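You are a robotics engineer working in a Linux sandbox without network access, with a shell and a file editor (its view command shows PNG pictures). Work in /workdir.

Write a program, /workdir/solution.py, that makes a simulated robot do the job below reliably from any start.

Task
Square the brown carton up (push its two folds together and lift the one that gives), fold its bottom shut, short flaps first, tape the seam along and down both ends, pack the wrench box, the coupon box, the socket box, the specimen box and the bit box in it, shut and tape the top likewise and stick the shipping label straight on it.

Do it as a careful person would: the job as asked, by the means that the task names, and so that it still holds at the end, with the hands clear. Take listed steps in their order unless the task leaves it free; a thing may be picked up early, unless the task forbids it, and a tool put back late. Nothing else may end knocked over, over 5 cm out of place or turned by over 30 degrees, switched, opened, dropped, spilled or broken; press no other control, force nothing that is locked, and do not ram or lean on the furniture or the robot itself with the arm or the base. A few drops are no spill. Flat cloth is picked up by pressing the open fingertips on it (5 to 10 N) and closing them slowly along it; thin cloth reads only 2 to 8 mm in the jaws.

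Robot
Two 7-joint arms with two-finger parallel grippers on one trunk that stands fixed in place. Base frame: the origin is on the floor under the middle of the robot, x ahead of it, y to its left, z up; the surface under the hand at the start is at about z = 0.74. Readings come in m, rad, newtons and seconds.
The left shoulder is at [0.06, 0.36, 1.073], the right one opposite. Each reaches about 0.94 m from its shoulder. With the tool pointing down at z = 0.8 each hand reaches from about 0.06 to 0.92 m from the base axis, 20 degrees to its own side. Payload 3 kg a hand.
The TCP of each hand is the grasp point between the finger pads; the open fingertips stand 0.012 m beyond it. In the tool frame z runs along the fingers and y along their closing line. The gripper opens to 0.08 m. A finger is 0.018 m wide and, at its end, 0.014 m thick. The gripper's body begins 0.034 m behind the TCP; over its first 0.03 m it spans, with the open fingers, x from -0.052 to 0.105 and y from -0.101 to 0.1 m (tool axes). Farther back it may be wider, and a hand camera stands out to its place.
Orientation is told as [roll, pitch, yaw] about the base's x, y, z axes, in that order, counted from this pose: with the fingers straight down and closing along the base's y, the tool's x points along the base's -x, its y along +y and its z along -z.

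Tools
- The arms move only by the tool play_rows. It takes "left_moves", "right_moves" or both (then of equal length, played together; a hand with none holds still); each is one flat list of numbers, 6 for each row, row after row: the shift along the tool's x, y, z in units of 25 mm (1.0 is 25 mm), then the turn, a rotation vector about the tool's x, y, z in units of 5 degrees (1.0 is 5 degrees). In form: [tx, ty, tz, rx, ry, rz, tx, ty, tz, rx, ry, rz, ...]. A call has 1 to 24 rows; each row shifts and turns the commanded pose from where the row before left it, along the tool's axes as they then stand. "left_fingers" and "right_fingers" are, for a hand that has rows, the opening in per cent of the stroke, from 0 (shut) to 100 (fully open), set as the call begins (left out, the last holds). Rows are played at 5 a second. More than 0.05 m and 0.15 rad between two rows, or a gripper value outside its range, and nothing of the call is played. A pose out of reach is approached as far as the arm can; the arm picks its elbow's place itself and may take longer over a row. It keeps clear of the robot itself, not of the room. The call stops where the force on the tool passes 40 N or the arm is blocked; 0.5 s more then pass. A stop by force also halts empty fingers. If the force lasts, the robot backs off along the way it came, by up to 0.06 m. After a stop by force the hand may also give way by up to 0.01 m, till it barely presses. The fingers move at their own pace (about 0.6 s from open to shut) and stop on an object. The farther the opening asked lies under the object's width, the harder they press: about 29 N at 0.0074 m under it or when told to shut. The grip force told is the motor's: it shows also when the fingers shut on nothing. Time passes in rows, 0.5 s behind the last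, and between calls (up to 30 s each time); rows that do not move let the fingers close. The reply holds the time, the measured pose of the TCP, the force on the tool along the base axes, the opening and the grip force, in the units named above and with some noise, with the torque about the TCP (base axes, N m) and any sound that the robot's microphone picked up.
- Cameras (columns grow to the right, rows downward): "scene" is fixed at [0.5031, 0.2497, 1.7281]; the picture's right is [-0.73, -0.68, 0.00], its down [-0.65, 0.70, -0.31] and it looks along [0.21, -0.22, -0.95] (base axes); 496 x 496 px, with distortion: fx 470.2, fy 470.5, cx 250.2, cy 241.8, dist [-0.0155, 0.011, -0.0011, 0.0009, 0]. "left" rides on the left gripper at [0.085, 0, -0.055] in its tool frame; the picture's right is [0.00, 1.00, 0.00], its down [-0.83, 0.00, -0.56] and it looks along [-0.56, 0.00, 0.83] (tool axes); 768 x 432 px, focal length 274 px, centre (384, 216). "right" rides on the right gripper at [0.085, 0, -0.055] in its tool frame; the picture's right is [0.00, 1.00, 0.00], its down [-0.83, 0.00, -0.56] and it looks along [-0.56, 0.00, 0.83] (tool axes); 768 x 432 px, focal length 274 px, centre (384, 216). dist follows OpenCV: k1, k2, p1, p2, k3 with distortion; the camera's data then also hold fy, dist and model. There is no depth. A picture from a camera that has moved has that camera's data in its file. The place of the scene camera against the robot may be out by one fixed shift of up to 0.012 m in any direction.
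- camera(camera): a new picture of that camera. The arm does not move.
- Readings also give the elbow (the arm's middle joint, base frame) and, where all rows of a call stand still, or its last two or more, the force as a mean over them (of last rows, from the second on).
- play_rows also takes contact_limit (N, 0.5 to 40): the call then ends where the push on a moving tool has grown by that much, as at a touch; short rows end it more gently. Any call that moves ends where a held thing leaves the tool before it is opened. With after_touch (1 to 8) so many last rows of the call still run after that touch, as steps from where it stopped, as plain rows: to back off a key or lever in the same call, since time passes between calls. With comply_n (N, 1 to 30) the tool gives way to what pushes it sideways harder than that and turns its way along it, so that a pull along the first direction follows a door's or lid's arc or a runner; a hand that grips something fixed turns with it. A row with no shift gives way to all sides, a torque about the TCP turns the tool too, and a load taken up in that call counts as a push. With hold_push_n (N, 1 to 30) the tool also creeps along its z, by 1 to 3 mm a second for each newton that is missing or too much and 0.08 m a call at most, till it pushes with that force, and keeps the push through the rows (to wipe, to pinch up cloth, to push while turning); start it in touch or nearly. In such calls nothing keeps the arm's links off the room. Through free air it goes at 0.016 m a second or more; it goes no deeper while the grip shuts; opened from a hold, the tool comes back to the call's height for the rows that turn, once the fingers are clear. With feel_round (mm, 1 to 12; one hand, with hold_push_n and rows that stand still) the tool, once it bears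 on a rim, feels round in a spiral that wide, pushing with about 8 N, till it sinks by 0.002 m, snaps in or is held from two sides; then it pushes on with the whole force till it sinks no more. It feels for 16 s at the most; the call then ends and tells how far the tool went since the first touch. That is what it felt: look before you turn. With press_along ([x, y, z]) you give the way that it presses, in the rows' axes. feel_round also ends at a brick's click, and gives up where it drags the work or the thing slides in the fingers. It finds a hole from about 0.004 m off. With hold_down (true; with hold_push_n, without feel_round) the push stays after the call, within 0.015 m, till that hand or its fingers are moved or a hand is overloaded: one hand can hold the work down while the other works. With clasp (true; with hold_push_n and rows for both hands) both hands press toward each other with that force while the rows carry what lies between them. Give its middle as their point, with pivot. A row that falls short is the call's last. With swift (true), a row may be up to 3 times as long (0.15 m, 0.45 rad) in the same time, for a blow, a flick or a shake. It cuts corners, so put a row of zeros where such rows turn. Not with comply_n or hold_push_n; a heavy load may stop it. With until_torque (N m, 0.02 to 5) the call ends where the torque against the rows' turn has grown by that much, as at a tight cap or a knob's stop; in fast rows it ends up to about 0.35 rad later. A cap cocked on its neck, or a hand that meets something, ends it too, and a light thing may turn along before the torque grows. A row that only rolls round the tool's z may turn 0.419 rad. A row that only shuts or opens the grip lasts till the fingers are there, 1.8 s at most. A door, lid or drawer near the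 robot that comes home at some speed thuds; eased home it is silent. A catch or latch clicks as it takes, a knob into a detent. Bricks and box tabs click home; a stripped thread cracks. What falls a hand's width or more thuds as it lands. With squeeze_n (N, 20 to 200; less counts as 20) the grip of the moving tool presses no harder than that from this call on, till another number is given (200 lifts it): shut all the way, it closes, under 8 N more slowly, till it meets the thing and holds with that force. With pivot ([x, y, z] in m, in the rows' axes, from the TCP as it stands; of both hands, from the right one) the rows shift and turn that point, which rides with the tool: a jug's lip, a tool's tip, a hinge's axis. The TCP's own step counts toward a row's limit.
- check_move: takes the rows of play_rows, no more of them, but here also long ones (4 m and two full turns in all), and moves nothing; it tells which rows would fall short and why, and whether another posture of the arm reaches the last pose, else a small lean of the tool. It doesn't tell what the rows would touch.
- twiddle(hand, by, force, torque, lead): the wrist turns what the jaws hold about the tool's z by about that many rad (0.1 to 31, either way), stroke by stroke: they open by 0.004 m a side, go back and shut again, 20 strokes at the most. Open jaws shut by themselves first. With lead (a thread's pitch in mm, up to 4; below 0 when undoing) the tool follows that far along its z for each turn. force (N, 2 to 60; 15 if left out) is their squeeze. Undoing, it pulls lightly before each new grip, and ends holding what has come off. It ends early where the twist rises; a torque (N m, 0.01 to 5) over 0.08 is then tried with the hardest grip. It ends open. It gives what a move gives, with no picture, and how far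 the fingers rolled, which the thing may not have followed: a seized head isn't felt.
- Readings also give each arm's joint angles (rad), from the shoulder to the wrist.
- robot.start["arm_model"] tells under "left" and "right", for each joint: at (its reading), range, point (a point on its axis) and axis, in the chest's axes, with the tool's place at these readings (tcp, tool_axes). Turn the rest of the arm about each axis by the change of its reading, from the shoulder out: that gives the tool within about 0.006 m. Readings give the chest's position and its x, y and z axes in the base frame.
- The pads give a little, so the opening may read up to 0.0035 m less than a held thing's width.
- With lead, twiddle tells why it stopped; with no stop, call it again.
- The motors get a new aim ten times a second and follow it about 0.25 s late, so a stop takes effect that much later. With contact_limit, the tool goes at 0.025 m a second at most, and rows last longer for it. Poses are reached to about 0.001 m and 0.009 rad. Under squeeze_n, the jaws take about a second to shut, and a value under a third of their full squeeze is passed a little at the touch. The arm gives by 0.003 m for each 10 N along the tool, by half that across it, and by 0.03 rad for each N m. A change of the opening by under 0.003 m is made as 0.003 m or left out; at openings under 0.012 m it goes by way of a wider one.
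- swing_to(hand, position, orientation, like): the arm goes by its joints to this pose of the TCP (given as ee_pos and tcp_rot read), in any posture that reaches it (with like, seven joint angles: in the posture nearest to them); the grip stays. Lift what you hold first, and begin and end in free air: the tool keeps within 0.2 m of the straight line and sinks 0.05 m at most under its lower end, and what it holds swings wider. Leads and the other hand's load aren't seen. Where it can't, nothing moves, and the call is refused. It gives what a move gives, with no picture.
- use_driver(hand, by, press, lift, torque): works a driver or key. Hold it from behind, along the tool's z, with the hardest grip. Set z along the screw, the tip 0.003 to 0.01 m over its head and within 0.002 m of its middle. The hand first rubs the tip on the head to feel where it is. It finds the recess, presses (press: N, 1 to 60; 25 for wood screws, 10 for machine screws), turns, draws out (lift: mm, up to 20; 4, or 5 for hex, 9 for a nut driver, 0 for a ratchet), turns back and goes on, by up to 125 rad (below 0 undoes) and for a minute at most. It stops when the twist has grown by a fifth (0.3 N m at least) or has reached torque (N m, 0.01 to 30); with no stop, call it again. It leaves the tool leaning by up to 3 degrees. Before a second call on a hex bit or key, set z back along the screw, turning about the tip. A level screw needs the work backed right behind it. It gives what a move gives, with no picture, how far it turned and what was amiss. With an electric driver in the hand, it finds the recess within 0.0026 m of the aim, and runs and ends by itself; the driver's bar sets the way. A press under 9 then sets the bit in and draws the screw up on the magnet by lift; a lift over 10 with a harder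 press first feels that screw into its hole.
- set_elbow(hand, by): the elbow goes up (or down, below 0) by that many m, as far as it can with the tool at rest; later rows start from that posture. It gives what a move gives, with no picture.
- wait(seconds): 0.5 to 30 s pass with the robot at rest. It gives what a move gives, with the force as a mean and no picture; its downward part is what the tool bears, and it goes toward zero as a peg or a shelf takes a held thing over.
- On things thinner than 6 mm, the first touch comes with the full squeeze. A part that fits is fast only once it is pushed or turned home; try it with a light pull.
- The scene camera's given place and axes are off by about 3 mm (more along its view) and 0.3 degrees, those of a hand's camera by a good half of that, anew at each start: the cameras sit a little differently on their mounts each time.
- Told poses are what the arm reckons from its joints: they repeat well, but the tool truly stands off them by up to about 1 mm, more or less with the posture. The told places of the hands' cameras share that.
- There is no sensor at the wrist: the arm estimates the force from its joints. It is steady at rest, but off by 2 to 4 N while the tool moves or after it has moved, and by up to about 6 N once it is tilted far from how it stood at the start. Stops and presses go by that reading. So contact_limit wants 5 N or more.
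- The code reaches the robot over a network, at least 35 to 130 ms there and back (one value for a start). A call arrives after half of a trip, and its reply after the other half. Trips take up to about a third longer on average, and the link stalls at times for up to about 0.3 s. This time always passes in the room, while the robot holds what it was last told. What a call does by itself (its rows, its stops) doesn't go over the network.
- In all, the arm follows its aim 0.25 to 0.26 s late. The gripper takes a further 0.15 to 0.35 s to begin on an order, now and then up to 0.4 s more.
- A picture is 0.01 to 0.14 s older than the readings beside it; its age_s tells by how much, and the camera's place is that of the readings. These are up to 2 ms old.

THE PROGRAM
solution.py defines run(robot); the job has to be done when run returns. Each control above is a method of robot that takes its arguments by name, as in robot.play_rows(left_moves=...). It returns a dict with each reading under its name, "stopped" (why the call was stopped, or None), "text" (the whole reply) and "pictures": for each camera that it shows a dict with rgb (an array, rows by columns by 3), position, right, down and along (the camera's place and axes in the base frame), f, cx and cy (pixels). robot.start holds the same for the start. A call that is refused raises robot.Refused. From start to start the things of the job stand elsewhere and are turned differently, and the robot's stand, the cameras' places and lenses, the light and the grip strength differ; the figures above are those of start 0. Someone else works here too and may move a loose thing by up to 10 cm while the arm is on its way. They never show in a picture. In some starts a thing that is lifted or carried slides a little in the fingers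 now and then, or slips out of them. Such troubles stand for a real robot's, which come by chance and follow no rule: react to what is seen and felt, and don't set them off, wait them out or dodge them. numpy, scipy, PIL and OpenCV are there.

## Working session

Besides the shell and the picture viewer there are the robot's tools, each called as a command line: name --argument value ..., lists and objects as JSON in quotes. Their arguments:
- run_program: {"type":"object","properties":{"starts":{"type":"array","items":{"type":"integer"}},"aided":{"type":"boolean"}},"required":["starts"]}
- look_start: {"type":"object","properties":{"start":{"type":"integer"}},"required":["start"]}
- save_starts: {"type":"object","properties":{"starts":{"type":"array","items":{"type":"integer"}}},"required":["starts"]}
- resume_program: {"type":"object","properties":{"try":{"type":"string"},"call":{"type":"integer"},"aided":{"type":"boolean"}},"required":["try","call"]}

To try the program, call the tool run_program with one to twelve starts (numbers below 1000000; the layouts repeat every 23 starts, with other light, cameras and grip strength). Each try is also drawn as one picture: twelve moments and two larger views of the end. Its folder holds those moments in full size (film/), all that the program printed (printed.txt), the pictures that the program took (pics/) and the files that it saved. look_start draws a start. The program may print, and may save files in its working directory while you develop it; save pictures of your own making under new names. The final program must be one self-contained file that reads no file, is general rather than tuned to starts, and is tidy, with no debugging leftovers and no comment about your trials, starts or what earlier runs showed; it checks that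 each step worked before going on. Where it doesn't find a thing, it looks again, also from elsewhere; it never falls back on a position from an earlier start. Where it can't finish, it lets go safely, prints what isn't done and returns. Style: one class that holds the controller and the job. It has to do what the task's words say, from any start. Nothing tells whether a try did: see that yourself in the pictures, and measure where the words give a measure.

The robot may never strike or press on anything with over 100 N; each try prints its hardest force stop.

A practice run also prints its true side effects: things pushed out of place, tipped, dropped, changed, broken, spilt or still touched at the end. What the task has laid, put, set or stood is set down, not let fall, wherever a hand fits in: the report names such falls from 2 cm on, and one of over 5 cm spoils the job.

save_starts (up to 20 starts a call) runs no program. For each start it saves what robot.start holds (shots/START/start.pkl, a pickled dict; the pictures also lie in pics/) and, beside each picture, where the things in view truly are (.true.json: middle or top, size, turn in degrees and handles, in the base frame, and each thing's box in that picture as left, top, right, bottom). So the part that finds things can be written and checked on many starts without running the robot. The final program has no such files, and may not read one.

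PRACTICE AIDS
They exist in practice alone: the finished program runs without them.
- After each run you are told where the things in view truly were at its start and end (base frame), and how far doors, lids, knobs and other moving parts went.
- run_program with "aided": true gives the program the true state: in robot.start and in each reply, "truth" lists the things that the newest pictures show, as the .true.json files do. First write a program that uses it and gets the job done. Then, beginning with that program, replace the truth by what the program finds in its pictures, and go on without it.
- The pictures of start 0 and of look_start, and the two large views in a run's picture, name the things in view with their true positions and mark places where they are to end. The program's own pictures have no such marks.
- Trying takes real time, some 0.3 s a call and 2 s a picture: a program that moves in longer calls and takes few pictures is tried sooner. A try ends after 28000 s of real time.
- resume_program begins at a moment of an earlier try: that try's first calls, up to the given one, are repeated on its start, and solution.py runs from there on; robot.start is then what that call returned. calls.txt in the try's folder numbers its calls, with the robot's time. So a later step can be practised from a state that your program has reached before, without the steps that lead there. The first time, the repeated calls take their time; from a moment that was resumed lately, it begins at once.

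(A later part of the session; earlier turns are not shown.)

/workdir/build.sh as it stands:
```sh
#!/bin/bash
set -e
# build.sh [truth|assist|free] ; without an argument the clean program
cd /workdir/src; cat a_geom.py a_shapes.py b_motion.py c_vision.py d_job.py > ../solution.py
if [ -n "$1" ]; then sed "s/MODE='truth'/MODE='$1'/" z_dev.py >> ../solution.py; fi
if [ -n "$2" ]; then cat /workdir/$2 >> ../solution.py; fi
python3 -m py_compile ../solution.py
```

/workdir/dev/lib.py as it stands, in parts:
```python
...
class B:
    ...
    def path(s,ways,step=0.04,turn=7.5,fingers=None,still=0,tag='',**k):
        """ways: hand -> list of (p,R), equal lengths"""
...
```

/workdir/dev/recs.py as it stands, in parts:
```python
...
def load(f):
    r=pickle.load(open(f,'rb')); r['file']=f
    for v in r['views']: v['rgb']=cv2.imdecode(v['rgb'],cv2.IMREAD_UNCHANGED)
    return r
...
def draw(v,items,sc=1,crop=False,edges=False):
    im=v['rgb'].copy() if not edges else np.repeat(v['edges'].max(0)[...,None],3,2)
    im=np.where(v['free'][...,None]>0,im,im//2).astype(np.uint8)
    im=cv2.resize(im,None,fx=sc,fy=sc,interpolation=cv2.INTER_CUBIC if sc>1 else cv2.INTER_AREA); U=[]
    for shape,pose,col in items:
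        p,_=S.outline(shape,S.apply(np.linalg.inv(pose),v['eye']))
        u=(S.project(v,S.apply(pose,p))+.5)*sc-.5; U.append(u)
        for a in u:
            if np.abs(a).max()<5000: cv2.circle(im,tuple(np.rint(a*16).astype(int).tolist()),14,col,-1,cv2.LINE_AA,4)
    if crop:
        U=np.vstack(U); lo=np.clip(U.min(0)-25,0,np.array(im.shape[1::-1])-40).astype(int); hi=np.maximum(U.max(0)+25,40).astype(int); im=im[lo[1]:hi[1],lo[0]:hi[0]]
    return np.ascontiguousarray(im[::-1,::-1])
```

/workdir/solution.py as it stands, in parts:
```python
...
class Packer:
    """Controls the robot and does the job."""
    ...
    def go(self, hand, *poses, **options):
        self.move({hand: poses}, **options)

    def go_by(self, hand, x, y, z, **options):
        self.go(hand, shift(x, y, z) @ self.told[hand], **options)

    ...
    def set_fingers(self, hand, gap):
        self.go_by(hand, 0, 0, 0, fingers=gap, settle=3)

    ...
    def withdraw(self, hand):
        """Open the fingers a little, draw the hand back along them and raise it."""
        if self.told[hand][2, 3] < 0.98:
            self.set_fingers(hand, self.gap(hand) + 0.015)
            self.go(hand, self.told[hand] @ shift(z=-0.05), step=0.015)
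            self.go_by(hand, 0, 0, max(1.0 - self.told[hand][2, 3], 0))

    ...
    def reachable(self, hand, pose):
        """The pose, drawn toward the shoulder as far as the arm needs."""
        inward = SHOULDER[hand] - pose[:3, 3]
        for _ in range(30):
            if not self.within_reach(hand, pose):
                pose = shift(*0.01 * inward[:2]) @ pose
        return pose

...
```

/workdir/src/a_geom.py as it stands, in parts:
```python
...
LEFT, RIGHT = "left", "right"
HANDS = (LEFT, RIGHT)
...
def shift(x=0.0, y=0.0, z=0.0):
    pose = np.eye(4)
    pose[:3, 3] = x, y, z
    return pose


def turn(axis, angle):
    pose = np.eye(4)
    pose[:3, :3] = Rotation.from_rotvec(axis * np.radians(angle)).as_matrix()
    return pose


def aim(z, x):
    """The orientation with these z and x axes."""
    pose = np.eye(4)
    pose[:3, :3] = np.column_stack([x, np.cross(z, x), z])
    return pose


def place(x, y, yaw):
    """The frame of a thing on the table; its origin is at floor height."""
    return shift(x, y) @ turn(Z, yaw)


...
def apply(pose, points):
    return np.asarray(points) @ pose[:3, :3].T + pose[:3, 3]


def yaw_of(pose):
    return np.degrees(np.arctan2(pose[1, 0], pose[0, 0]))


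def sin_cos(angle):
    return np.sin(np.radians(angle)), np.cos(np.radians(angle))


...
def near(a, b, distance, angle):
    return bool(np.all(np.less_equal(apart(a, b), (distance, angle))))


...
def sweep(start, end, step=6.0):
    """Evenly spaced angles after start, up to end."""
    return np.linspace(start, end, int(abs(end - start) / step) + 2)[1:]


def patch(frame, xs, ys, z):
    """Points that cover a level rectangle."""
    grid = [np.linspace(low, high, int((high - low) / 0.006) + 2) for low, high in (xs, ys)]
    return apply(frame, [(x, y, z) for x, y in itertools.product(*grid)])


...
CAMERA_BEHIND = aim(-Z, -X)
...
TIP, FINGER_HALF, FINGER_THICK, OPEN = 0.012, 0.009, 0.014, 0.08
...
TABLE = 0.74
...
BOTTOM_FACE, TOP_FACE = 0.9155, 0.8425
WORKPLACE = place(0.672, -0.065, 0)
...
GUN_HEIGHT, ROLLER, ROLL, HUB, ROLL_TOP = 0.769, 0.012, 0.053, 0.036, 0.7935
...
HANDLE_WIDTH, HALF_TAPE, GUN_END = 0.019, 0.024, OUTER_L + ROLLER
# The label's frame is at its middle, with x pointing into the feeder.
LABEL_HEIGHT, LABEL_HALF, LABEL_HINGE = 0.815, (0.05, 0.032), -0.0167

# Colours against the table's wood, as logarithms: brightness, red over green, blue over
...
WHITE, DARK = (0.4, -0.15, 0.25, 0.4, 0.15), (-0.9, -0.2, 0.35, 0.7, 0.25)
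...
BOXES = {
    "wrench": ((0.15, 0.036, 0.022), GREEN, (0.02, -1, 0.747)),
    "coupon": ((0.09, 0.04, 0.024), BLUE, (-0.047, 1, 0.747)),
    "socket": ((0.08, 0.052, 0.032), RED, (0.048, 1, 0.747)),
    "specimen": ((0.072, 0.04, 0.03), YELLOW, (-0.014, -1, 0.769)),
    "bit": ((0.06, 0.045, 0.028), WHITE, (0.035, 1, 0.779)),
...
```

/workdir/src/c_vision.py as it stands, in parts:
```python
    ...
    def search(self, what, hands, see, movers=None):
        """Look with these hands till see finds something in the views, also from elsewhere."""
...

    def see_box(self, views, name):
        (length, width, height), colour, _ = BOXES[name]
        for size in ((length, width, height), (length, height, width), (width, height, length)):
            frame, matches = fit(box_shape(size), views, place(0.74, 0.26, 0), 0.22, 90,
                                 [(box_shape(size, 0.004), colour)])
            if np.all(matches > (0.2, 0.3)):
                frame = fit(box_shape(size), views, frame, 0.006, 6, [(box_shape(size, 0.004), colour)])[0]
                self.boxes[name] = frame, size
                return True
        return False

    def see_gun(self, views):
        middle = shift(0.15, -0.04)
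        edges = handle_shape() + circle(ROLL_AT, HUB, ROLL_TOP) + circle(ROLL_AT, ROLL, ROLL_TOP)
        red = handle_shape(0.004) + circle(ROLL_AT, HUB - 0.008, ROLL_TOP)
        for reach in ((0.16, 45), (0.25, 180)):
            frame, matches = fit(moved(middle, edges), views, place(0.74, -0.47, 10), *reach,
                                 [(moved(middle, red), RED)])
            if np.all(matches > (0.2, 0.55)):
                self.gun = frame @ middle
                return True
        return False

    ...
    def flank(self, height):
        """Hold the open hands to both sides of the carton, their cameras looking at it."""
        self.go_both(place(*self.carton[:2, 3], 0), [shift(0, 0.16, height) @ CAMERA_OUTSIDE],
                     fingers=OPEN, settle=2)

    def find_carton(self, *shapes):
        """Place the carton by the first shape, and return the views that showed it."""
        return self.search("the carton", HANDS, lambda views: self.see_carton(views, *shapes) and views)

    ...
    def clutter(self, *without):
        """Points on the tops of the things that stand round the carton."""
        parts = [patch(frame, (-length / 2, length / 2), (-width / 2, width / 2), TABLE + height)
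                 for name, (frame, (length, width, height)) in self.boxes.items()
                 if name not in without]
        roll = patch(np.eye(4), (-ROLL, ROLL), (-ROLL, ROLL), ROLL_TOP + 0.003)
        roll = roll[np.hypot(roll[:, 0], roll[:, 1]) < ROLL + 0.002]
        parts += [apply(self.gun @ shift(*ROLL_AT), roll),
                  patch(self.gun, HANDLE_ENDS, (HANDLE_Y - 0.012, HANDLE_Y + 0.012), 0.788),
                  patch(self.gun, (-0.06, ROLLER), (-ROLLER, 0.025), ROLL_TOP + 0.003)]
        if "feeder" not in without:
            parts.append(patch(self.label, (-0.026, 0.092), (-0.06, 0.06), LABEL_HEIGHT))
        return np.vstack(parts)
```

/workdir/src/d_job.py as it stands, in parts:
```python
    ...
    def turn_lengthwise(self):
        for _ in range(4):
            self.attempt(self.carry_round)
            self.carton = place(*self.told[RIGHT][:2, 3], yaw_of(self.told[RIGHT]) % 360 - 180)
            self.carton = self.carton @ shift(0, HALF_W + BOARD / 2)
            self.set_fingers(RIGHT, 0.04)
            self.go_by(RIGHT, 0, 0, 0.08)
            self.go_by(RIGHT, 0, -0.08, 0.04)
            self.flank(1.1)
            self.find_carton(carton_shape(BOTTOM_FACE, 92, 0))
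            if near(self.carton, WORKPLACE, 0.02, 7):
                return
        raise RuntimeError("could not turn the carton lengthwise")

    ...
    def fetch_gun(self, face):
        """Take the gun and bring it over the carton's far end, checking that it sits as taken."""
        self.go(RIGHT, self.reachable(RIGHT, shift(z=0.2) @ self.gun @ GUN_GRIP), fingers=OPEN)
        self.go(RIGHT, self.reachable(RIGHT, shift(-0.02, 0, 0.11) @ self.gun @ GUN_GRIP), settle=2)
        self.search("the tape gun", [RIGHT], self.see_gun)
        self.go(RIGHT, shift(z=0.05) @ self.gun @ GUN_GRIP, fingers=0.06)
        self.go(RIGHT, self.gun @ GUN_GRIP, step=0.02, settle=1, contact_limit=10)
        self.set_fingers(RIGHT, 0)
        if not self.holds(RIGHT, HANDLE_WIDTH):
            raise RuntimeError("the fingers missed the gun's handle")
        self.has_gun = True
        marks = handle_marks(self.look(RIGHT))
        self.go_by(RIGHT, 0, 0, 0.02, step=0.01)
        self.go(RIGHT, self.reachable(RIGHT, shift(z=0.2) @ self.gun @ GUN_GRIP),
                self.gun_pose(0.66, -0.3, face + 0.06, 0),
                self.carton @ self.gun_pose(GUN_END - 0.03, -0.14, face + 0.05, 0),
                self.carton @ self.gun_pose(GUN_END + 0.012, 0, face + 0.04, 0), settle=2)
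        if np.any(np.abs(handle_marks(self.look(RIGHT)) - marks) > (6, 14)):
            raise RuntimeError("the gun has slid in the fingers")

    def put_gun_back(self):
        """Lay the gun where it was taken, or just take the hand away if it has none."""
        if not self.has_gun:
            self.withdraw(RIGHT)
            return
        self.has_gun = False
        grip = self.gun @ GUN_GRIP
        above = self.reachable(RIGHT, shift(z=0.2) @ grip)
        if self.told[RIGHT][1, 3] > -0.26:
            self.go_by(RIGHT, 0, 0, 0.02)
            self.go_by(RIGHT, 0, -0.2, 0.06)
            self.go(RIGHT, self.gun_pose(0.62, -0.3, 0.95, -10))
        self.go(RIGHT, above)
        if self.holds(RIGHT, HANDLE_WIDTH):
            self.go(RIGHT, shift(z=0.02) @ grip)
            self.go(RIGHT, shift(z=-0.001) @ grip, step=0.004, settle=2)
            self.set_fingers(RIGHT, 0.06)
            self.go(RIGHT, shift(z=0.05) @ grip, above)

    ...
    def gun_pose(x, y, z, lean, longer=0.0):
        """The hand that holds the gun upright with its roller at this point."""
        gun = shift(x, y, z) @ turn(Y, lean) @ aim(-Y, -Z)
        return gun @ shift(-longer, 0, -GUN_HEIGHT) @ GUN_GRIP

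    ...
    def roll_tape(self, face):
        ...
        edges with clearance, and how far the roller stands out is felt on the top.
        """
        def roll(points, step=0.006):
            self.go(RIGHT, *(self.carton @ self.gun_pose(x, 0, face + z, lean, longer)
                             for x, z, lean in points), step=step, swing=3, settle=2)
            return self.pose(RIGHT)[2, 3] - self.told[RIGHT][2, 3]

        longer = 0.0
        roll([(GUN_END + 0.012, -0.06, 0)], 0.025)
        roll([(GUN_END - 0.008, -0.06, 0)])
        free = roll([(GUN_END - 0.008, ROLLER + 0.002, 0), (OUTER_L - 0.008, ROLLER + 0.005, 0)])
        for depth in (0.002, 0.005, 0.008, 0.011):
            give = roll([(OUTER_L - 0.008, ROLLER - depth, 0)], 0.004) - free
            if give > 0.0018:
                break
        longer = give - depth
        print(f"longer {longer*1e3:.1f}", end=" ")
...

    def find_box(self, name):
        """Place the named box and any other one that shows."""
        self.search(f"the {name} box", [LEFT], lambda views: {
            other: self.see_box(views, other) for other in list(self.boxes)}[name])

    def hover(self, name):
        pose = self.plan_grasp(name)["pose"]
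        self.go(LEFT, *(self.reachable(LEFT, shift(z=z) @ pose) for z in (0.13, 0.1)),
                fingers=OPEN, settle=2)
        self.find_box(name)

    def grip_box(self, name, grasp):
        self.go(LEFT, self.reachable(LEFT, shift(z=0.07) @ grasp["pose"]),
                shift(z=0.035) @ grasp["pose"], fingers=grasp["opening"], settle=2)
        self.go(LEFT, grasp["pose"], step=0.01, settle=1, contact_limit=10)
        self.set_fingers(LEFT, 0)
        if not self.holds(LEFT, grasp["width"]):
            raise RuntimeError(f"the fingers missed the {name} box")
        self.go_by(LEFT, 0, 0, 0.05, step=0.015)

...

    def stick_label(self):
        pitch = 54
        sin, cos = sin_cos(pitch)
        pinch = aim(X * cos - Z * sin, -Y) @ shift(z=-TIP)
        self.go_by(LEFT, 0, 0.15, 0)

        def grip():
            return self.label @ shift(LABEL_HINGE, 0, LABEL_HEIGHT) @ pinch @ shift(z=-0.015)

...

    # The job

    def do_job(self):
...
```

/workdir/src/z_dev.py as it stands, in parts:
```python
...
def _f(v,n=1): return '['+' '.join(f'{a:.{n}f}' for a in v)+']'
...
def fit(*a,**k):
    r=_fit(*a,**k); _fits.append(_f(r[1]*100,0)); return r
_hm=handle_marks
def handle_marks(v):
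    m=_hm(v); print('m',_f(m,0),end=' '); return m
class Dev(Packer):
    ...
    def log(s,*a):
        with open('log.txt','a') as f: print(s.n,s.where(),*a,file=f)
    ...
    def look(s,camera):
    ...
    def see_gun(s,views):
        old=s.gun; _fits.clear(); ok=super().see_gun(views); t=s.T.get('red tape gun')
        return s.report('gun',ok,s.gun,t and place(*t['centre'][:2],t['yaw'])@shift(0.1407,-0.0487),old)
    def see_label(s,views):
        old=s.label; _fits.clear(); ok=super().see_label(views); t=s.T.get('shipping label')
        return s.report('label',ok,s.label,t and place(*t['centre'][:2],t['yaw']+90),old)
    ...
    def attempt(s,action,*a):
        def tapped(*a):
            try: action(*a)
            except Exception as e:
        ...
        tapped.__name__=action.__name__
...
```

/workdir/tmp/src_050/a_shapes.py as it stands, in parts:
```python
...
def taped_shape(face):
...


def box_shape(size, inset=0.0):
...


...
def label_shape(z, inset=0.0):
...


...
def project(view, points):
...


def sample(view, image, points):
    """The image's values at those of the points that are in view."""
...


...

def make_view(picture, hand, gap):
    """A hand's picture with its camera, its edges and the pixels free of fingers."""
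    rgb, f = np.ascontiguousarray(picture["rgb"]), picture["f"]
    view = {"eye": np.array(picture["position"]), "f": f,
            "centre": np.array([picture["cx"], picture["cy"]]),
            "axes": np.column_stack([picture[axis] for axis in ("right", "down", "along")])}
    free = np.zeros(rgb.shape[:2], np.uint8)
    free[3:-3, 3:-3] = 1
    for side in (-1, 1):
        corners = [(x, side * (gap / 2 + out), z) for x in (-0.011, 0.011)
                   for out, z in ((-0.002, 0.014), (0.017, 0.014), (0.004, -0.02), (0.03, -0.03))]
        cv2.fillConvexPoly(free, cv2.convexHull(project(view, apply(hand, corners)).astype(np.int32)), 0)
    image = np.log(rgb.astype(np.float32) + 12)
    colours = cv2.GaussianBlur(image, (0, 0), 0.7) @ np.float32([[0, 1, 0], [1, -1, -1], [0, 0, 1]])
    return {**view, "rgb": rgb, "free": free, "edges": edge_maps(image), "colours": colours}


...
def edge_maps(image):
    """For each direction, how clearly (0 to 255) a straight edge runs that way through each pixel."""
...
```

View /workdir/tmp/m.png

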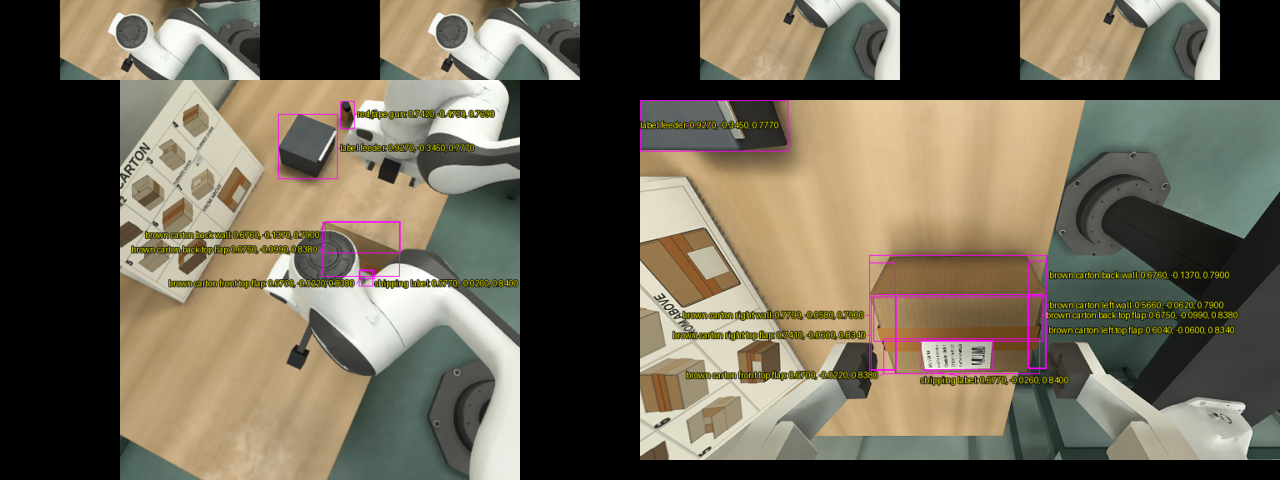

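```bash
cd /workdir && python3 - <<'E'
p='src/a_shapes.py'; s=open(p).read()
s=s.replace('''def make_view(picture, hand, gap):''','''def blanked(view, bodies):
    """The view without the pixels that these bodies, each given by its corners, cover."""
    free = view["free"].copy()
    for corners in bodies:
        if np.all((corners - view["eye"]) @ view["axes"][:, 2] > 0.01):
            cv2.fillConvexPoly(free, cv2.convexHull(project(view, corners).astype(np.int32)), 0)
    return {**view, "free": free}


def make_view(picture, hand, gap):''')
old=s[s.index('    rgb, f = np.ascontiguousarray'):s.index('def handle_marks')]
new='''    image = np.log(np.ascontiguousarray(picture["rgb"], np.float32) + 12)
    mix = np.float32([[0, 1, 0], [1, -1, -1], [0, 0, 1]])
    view = {"eye": np.array(picture["position"]), "f": picture["f"],
            "centre": np.array([picture["cx"], picture["cy"]]),
            "axes": np.column_stack([picture[axis] for axis in ("right", "down", "along")]),
            "edges": edge_maps(image), "colours": cv2.GaussianBlur(image, (0, 0), 0.7) @ mix,
            "free": np.pad(np.ones(np.subtract(image.shape[:2], 6), np.uint8), 3)}
    profile = ((-0.002, 0.014), (0.017, 0.014), (0.004, -0.02), (0.03, -0.03))
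    fingers = [[(x, side * (gap / 2 + out), z) for x in (-0.011, 0.011) for out, z in profile]
               for side in (-1, 1)]
    return blanked(view, apply(hand, fingers))


'''
s=s.replace(old,new); open(p,'w').write(s)

p='src/c_vision.py'; s=open(p).read()
old=s[s.index('    def see_box(self'):s.index('    def see_gun(self')]
new='''    def box_top(self, name):
        frame, (length, width, height) = self.boxes[name]
        return patch(frame, (-length / 2, length / 2), (-width / 2, width / 2), TABLE + height)

    def see_box(self, views, name):
        """Look for a box where it was, then everywhere, lying on any of its faces."""
        def match(size, guess, *reach):
            return fit(box_shape(size), views, guess, *reach, [(box_shape(size, 0.004), colour)])

        (length, width, height), colour, _ = BOXES[name]
        others = [self.box_top(other) for other in self.boxes if other != name]
        views = [blanked(view, others) for view in views]
        searches = [(size, place(0.74, 0.26, 0), 0.22, 90) for size in
                    ((length, width, height), (length, height, width), (width, height, length))]
        if name in self.boxes:
            searches.insert(0, (*self.boxes[name][::-1], 0.01, 12))
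        for size, *where in searches:
            frame, matches = match(size, *where)
            if np.all(matches > (0.2, 0.3)):
                self.boxes[name] = match(size, frame, 0.006, 6)[0], size
                return True
        return False

'''
s=s.replace(old,new)
s=s.replace('''        parts = [patch(frame, (-length / 2, length / 2), (-width / 2, width / 2), TABLE + height)
                 for name, (frame, (length, width, height)) in self.boxes.items()
                 if name not in without]
''','''        parts = [self.box_top(name) for name in self.boxes if name not in without]
''')
s=s.replace('''        if "feeder" not in without:
            parts.append(patch(self.label, (-0.026, 0.092), (-0.06, 0.06), LABEL_HEIGHT))
''','').replace('''(-ROLLER, 0.025), ROLL_TOP + 0.003)]''','''(-ROLLER, 0.025), ROLL_TOP + 0.003),
                  patch(self.label, (-0.026, 0.092), (-0.06, 0.06), LABEL_HEIGHT)]''')
open(p,'w').write(s)

p='src/d_job.py'; s=open(p).read()
old=s[s.index('    def find_box(self'):s.index('    def hover(self')]
new='''    def find_box(self, name):
        """Place the named box and the others that are in view."""
        def see(views):
            for other in self.boxes:
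                top = self.box_top(other)
                if other != name and len(sample(views[0], views[0]["free"], top)) > 0.9 * len(top):
                    self.see_box(views, other)
            return self.see_box(views, name)

        self.search(f"the {name} box", [LEFT], see)

'''
s=s.replace(old,new)
s=s.replace('''self.gun_pose(GUN_END - 0.03, -0.14, face + 0.05, 0)''','''self.gun_pose(GUN_END - 0.03, -0.14, face + 0.05, -3)''')
s=s.replace('''self.gun_pose(GUN_END + 0.012, 0, face + 0.04, 0)''','''self.gun_pose(GUN_END + 0.014, 0, face + 0.03, -6)''')
s=s.replace('roll([(GUN_END + 0.012, -0.06, 0)], 0.025)','roll([(GUN_END + 0.014, -0.06, -3)], 0.025)')
s=s.replace('''            self.go_by(RIGHT, 0, -0.2, 0.06)
            self.go(RIGHT, self.gun_pose(0.62, -0.3, 0.95, -10))
''','''            self.go(RIGHT, self.reachable(RIGHT, shift(0, -0.2, 0.06) @ self.told[RIGHT]),
                    self.gun_pose(0.62, -0.3, 0.95, -10))
''')
s=s.replace('near(self.carton, WORKPLACE, 0.02, 7)','near(self.carton, WORKPLACE, 0.015, 7)')
old=s[s.index('    def stick_label(self'):s.index('    # The job\n')]
new='''    def take_label(self):
        """Pinch the label's free end and peel it off the feeder."""
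        def grip():
            return self.label @ shift(LABEL_HINGE, 0, LABEL_HEIGHT) @ LABEL_PINCH @ shift(z=-0.015)

        self.go(RIGHT, self.reachable(RIGHT, shift(-0.05, 0.03, 0.1) @ grip()), fingers=OPEN, settle=2)
        self.search("the label", [RIGHT], self.see_label)
        self.go(RIGHT, grip() @ shift(z=-0.04), fingers=0.066)
        self.go(RIGHT, grip(), step=0.01, settle=1)
        self.set_fingers(RIGHT, 0)
        self.go_by(RIGHT, 0.008, 0, 0.06, step=0.01)
        self.go_by(RIGHT, -0.04, 0, 0.08, settle=2)
        if self.see_label([self.look(RIGHT)]):
            raise RuntimeError("the label is still on the feeder")

    def lay_label(self, spot):
        """Touch the label's far end down, lower the rest after it and slip the fingers off."""
        def laying(angle, reach):
            sin, cos = sin_cos(angle)
            return spot @ shift(LABEL_HALF[0] - reach * cos, 0, reach * sin) @ LABEL_PINCH

        first = laying(LABEL_PITCH + 5, 0.082)
        self.go(RIGHT, shift(z=0.05) @ first)
        self.go(RIGHT, shift(z=0.004) @ first, step=0.012)
        self.go(RIGHT, *(laying(angle, np.interp(angle, (9, 50), (0.077, 0.082)))
                         for angle in sweep(LABEL_PITCH + 5, 9, 10)), step=0.005, settle=2)
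        self.go_by(RIGHT, 0.004, 0, 0.004, fingers=0.014, settle=3)
        self.go(RIGHT, spot @ shift(-0.07, 0, 0.025) @ LABEL_PINCH, step=0.004)
        self.go_by(RIGHT, 0, 0, 0.05, settle=2)

    def see_laid_label(self, views):
        frame, matches = fit(label_shape(TOP_FACE - 0.002), views, self.carton, 0.06, 30,
                             [(label_shape(TOP_FACE - 0.002, 0.002), WHITE)])
        if np.all(matches > (0.2, 0.3)):
            self.label = frame
            return True
        return False

    def stick_label(self):
        self.go_by(LEFT, 0, 0.15, 0)
        for _ in range(3):
            if self.attempt(self.take_label):
                break
            self.withdraw(RIGHT)
        else:
            raise RuntimeError("could not take the label")
        self.lay_label(self.carton @ shift(0, 0.037, TOP_FACE - 0.0015))
        self.search("the label on the carton", [RIGHT], self.see_laid_label)
        for x in (0.035, 0, -0.035):
            dab = self.label @ shift(x, 0, TOP_FACE + TIP) @ turn(Y, -10) @ CAMERA_BEHIND
            self.go(RIGHT, shift(z=0.02) @ dab, fingers=0.02)
            self.go(RIGHT, shift(z=-0.004) @ dab, step=0.005, settle=3)
            self.go(RIGHT, shift(z=0.02) @ dab)
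        self.go_by(RIGHT, 0, -0.1, 0.12)
        self.flank(1.0)
        self.find_carton(taped_shape(TOP_FACE))
        self.search("the label on the carton", HANDS, self.see_laid_label)
        if not near(self.label, self.carton, 0.06, 5):
            raise RuntimeError("the label is askew")

'''
s=s.replace(old,new); open(p,'w').write(s)
p='src/a_geom.py'; s=open(p).read()
s=s.replace('''LABEL_HEIGHT, LABEL_HALF, LABEL_HINGE = 0.815, (0.05, 0.032), -0.0167
''','''LABEL_HEIGHT, LABEL_HALF, LABEL_HINGE, LABEL_PITCH = 0.815, (0.05, 0.032), -0.0167, 54
LABEL_PINCH = turn(Y, LABEL_PITCH) @ aim(X, -Y) @ shift(z=-TIP)
''')
open(p,'w').write(s)
p='src/z_dev.py'; s=open(p).read()
s=s.replace('''    def grip_box(s''','''    def see_laid_label(s,views):
        _fits.clear(); ok=super().see_laid_label(views); r=np.linalg.inv(s.carton)@s.label
        print('label',*_fits,_f(r[:2,3]*1e3,0),f'{yaw_of(r):.1f}',end='; '); return ok
    def grip_box(s''')
open(p,'w').write(s)
E
sed -i "s/    im=v\['rgb'\].copy()/    im=v['rgb'].copy()/; s/def views(r): .*/def views(r): return [{**S.make_view(v,v['hand'],v['gap']),'rgb':v['rgb']} for v in r['views']]/" dev/recs.py
./build.sh dev && cat > tmp/b1.py <<'E'
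import sys,glob,time; sys.path.insert(0,'/workdir/dev')
from recs import *
from solution import *
import solution as S
s,c=sin_cos(54); print(np.abs(LABEL_PINCH-aim(X*c-Z*s,-Y)@shift(z=-TIP)).max())
def P(r):
    p=Packer.__new__(Packer); p.carton,p.gun,p.label,p.boxes=r['carton'],r['gun'],r['label'],dict(r['boxes']); return p
for n in (55,62,74,75):
    r=load(glob.glob(f'runs/053*/look_{n:03d}*')[0]); p=P(r); S._fits.clear()
    print(n,(p.see_label if n==55 else p.see_laid_label)(views(r)),S._fits,p.label[:2,3].round(3),round(yaw_of(p.label),1))
for f in sorted(glob.glob('runs/051_start9/look*hover*')):
    r=load(f); p=P(r); v=views(r); p.search=lambda w,h,see: see(v); S._fits.clear(); t=time.time()
    if not p.boxes: continue
    p.find_box(list(p.boxes)[0])
    print(f[-14:],f'{time.time()-t:.1f}s',*S._fits,{k:(b[0][:2,3]*1e3).round().tolist() for k,b in p.boxes.items()})
E
python3 tmp/b1.py
```

```text
1.1102230246251565e-16
55 False ['[14 73 2]'] [ 0.894 -0.344] 0.0
62 True ['[43 81]'] [ 0.677 -0.025] 1.4
74 True ['[37 73]'] [ 0.675 -0.026] 1.4
75 True ['[40 61]'] [ 0.677 -0.026] 0.3
_146_hover.pkl 0.4s [32 65] [32 65] [31 43] [31 43] [33 74] [33 74] {'wrench': [754.0, 295.0], 'coupon': [708.0, 195.0], 'socket': [625.0, 194.0], 'specimen': [788.0, 196.0], 'bit': [868.0, 193.0]}
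_148_hover.pkl 2.0s [32 65] [32 65] [32 52] [32 52] [19 0] [20 2] [23 0] [19 0] [34 74] [34 74] {'wrench': [754.0, 296.0], 'coupon': [709.0, 196.0], 'socket': [625.0, 194.0], 'specimen': [788.0, 196.0], 'bit': [744.0, 295.0]}
_162_hover.pkl 0.4s [32 64] [32 64] [32 43] [32 43] [33 71] [33 71] {'wrench': [755.0, 296.0], 'coupon': [709.0, 196.0], 'socket': [624.0, 194.0], 'specimen': [789.0, 196.0], 'bit': [867.0, 194.0]}
_176_hover.pkl 0.4s [32 79] [32 79] [32 50] [32 50] [34 56] [34 56] [37 86] [37 86] {'coupon': [709.0, 194.0], 'socket': [624.0, 194.0], 'specimen': [788.0, 194.0], 'bit': [868.0, 194.0]}
_189_hover.pkl 0.2s [30 50] [30 51] [34 85] [34 85] {'socket': [624.0, 194.0], 'specimen': [788.0, 194.0], 'bit': [868.0, 194.0]}
_202_hover.pkl 0.2s [31 57] [31 57] [35 54] [35 54] {'specimen': [789.0, 194.0], 'bit': [868.0, 194.0]}
_215_hover.pkl 0.1s [30 39] [30 39] {'bit': [870.0, 194.0]}
```

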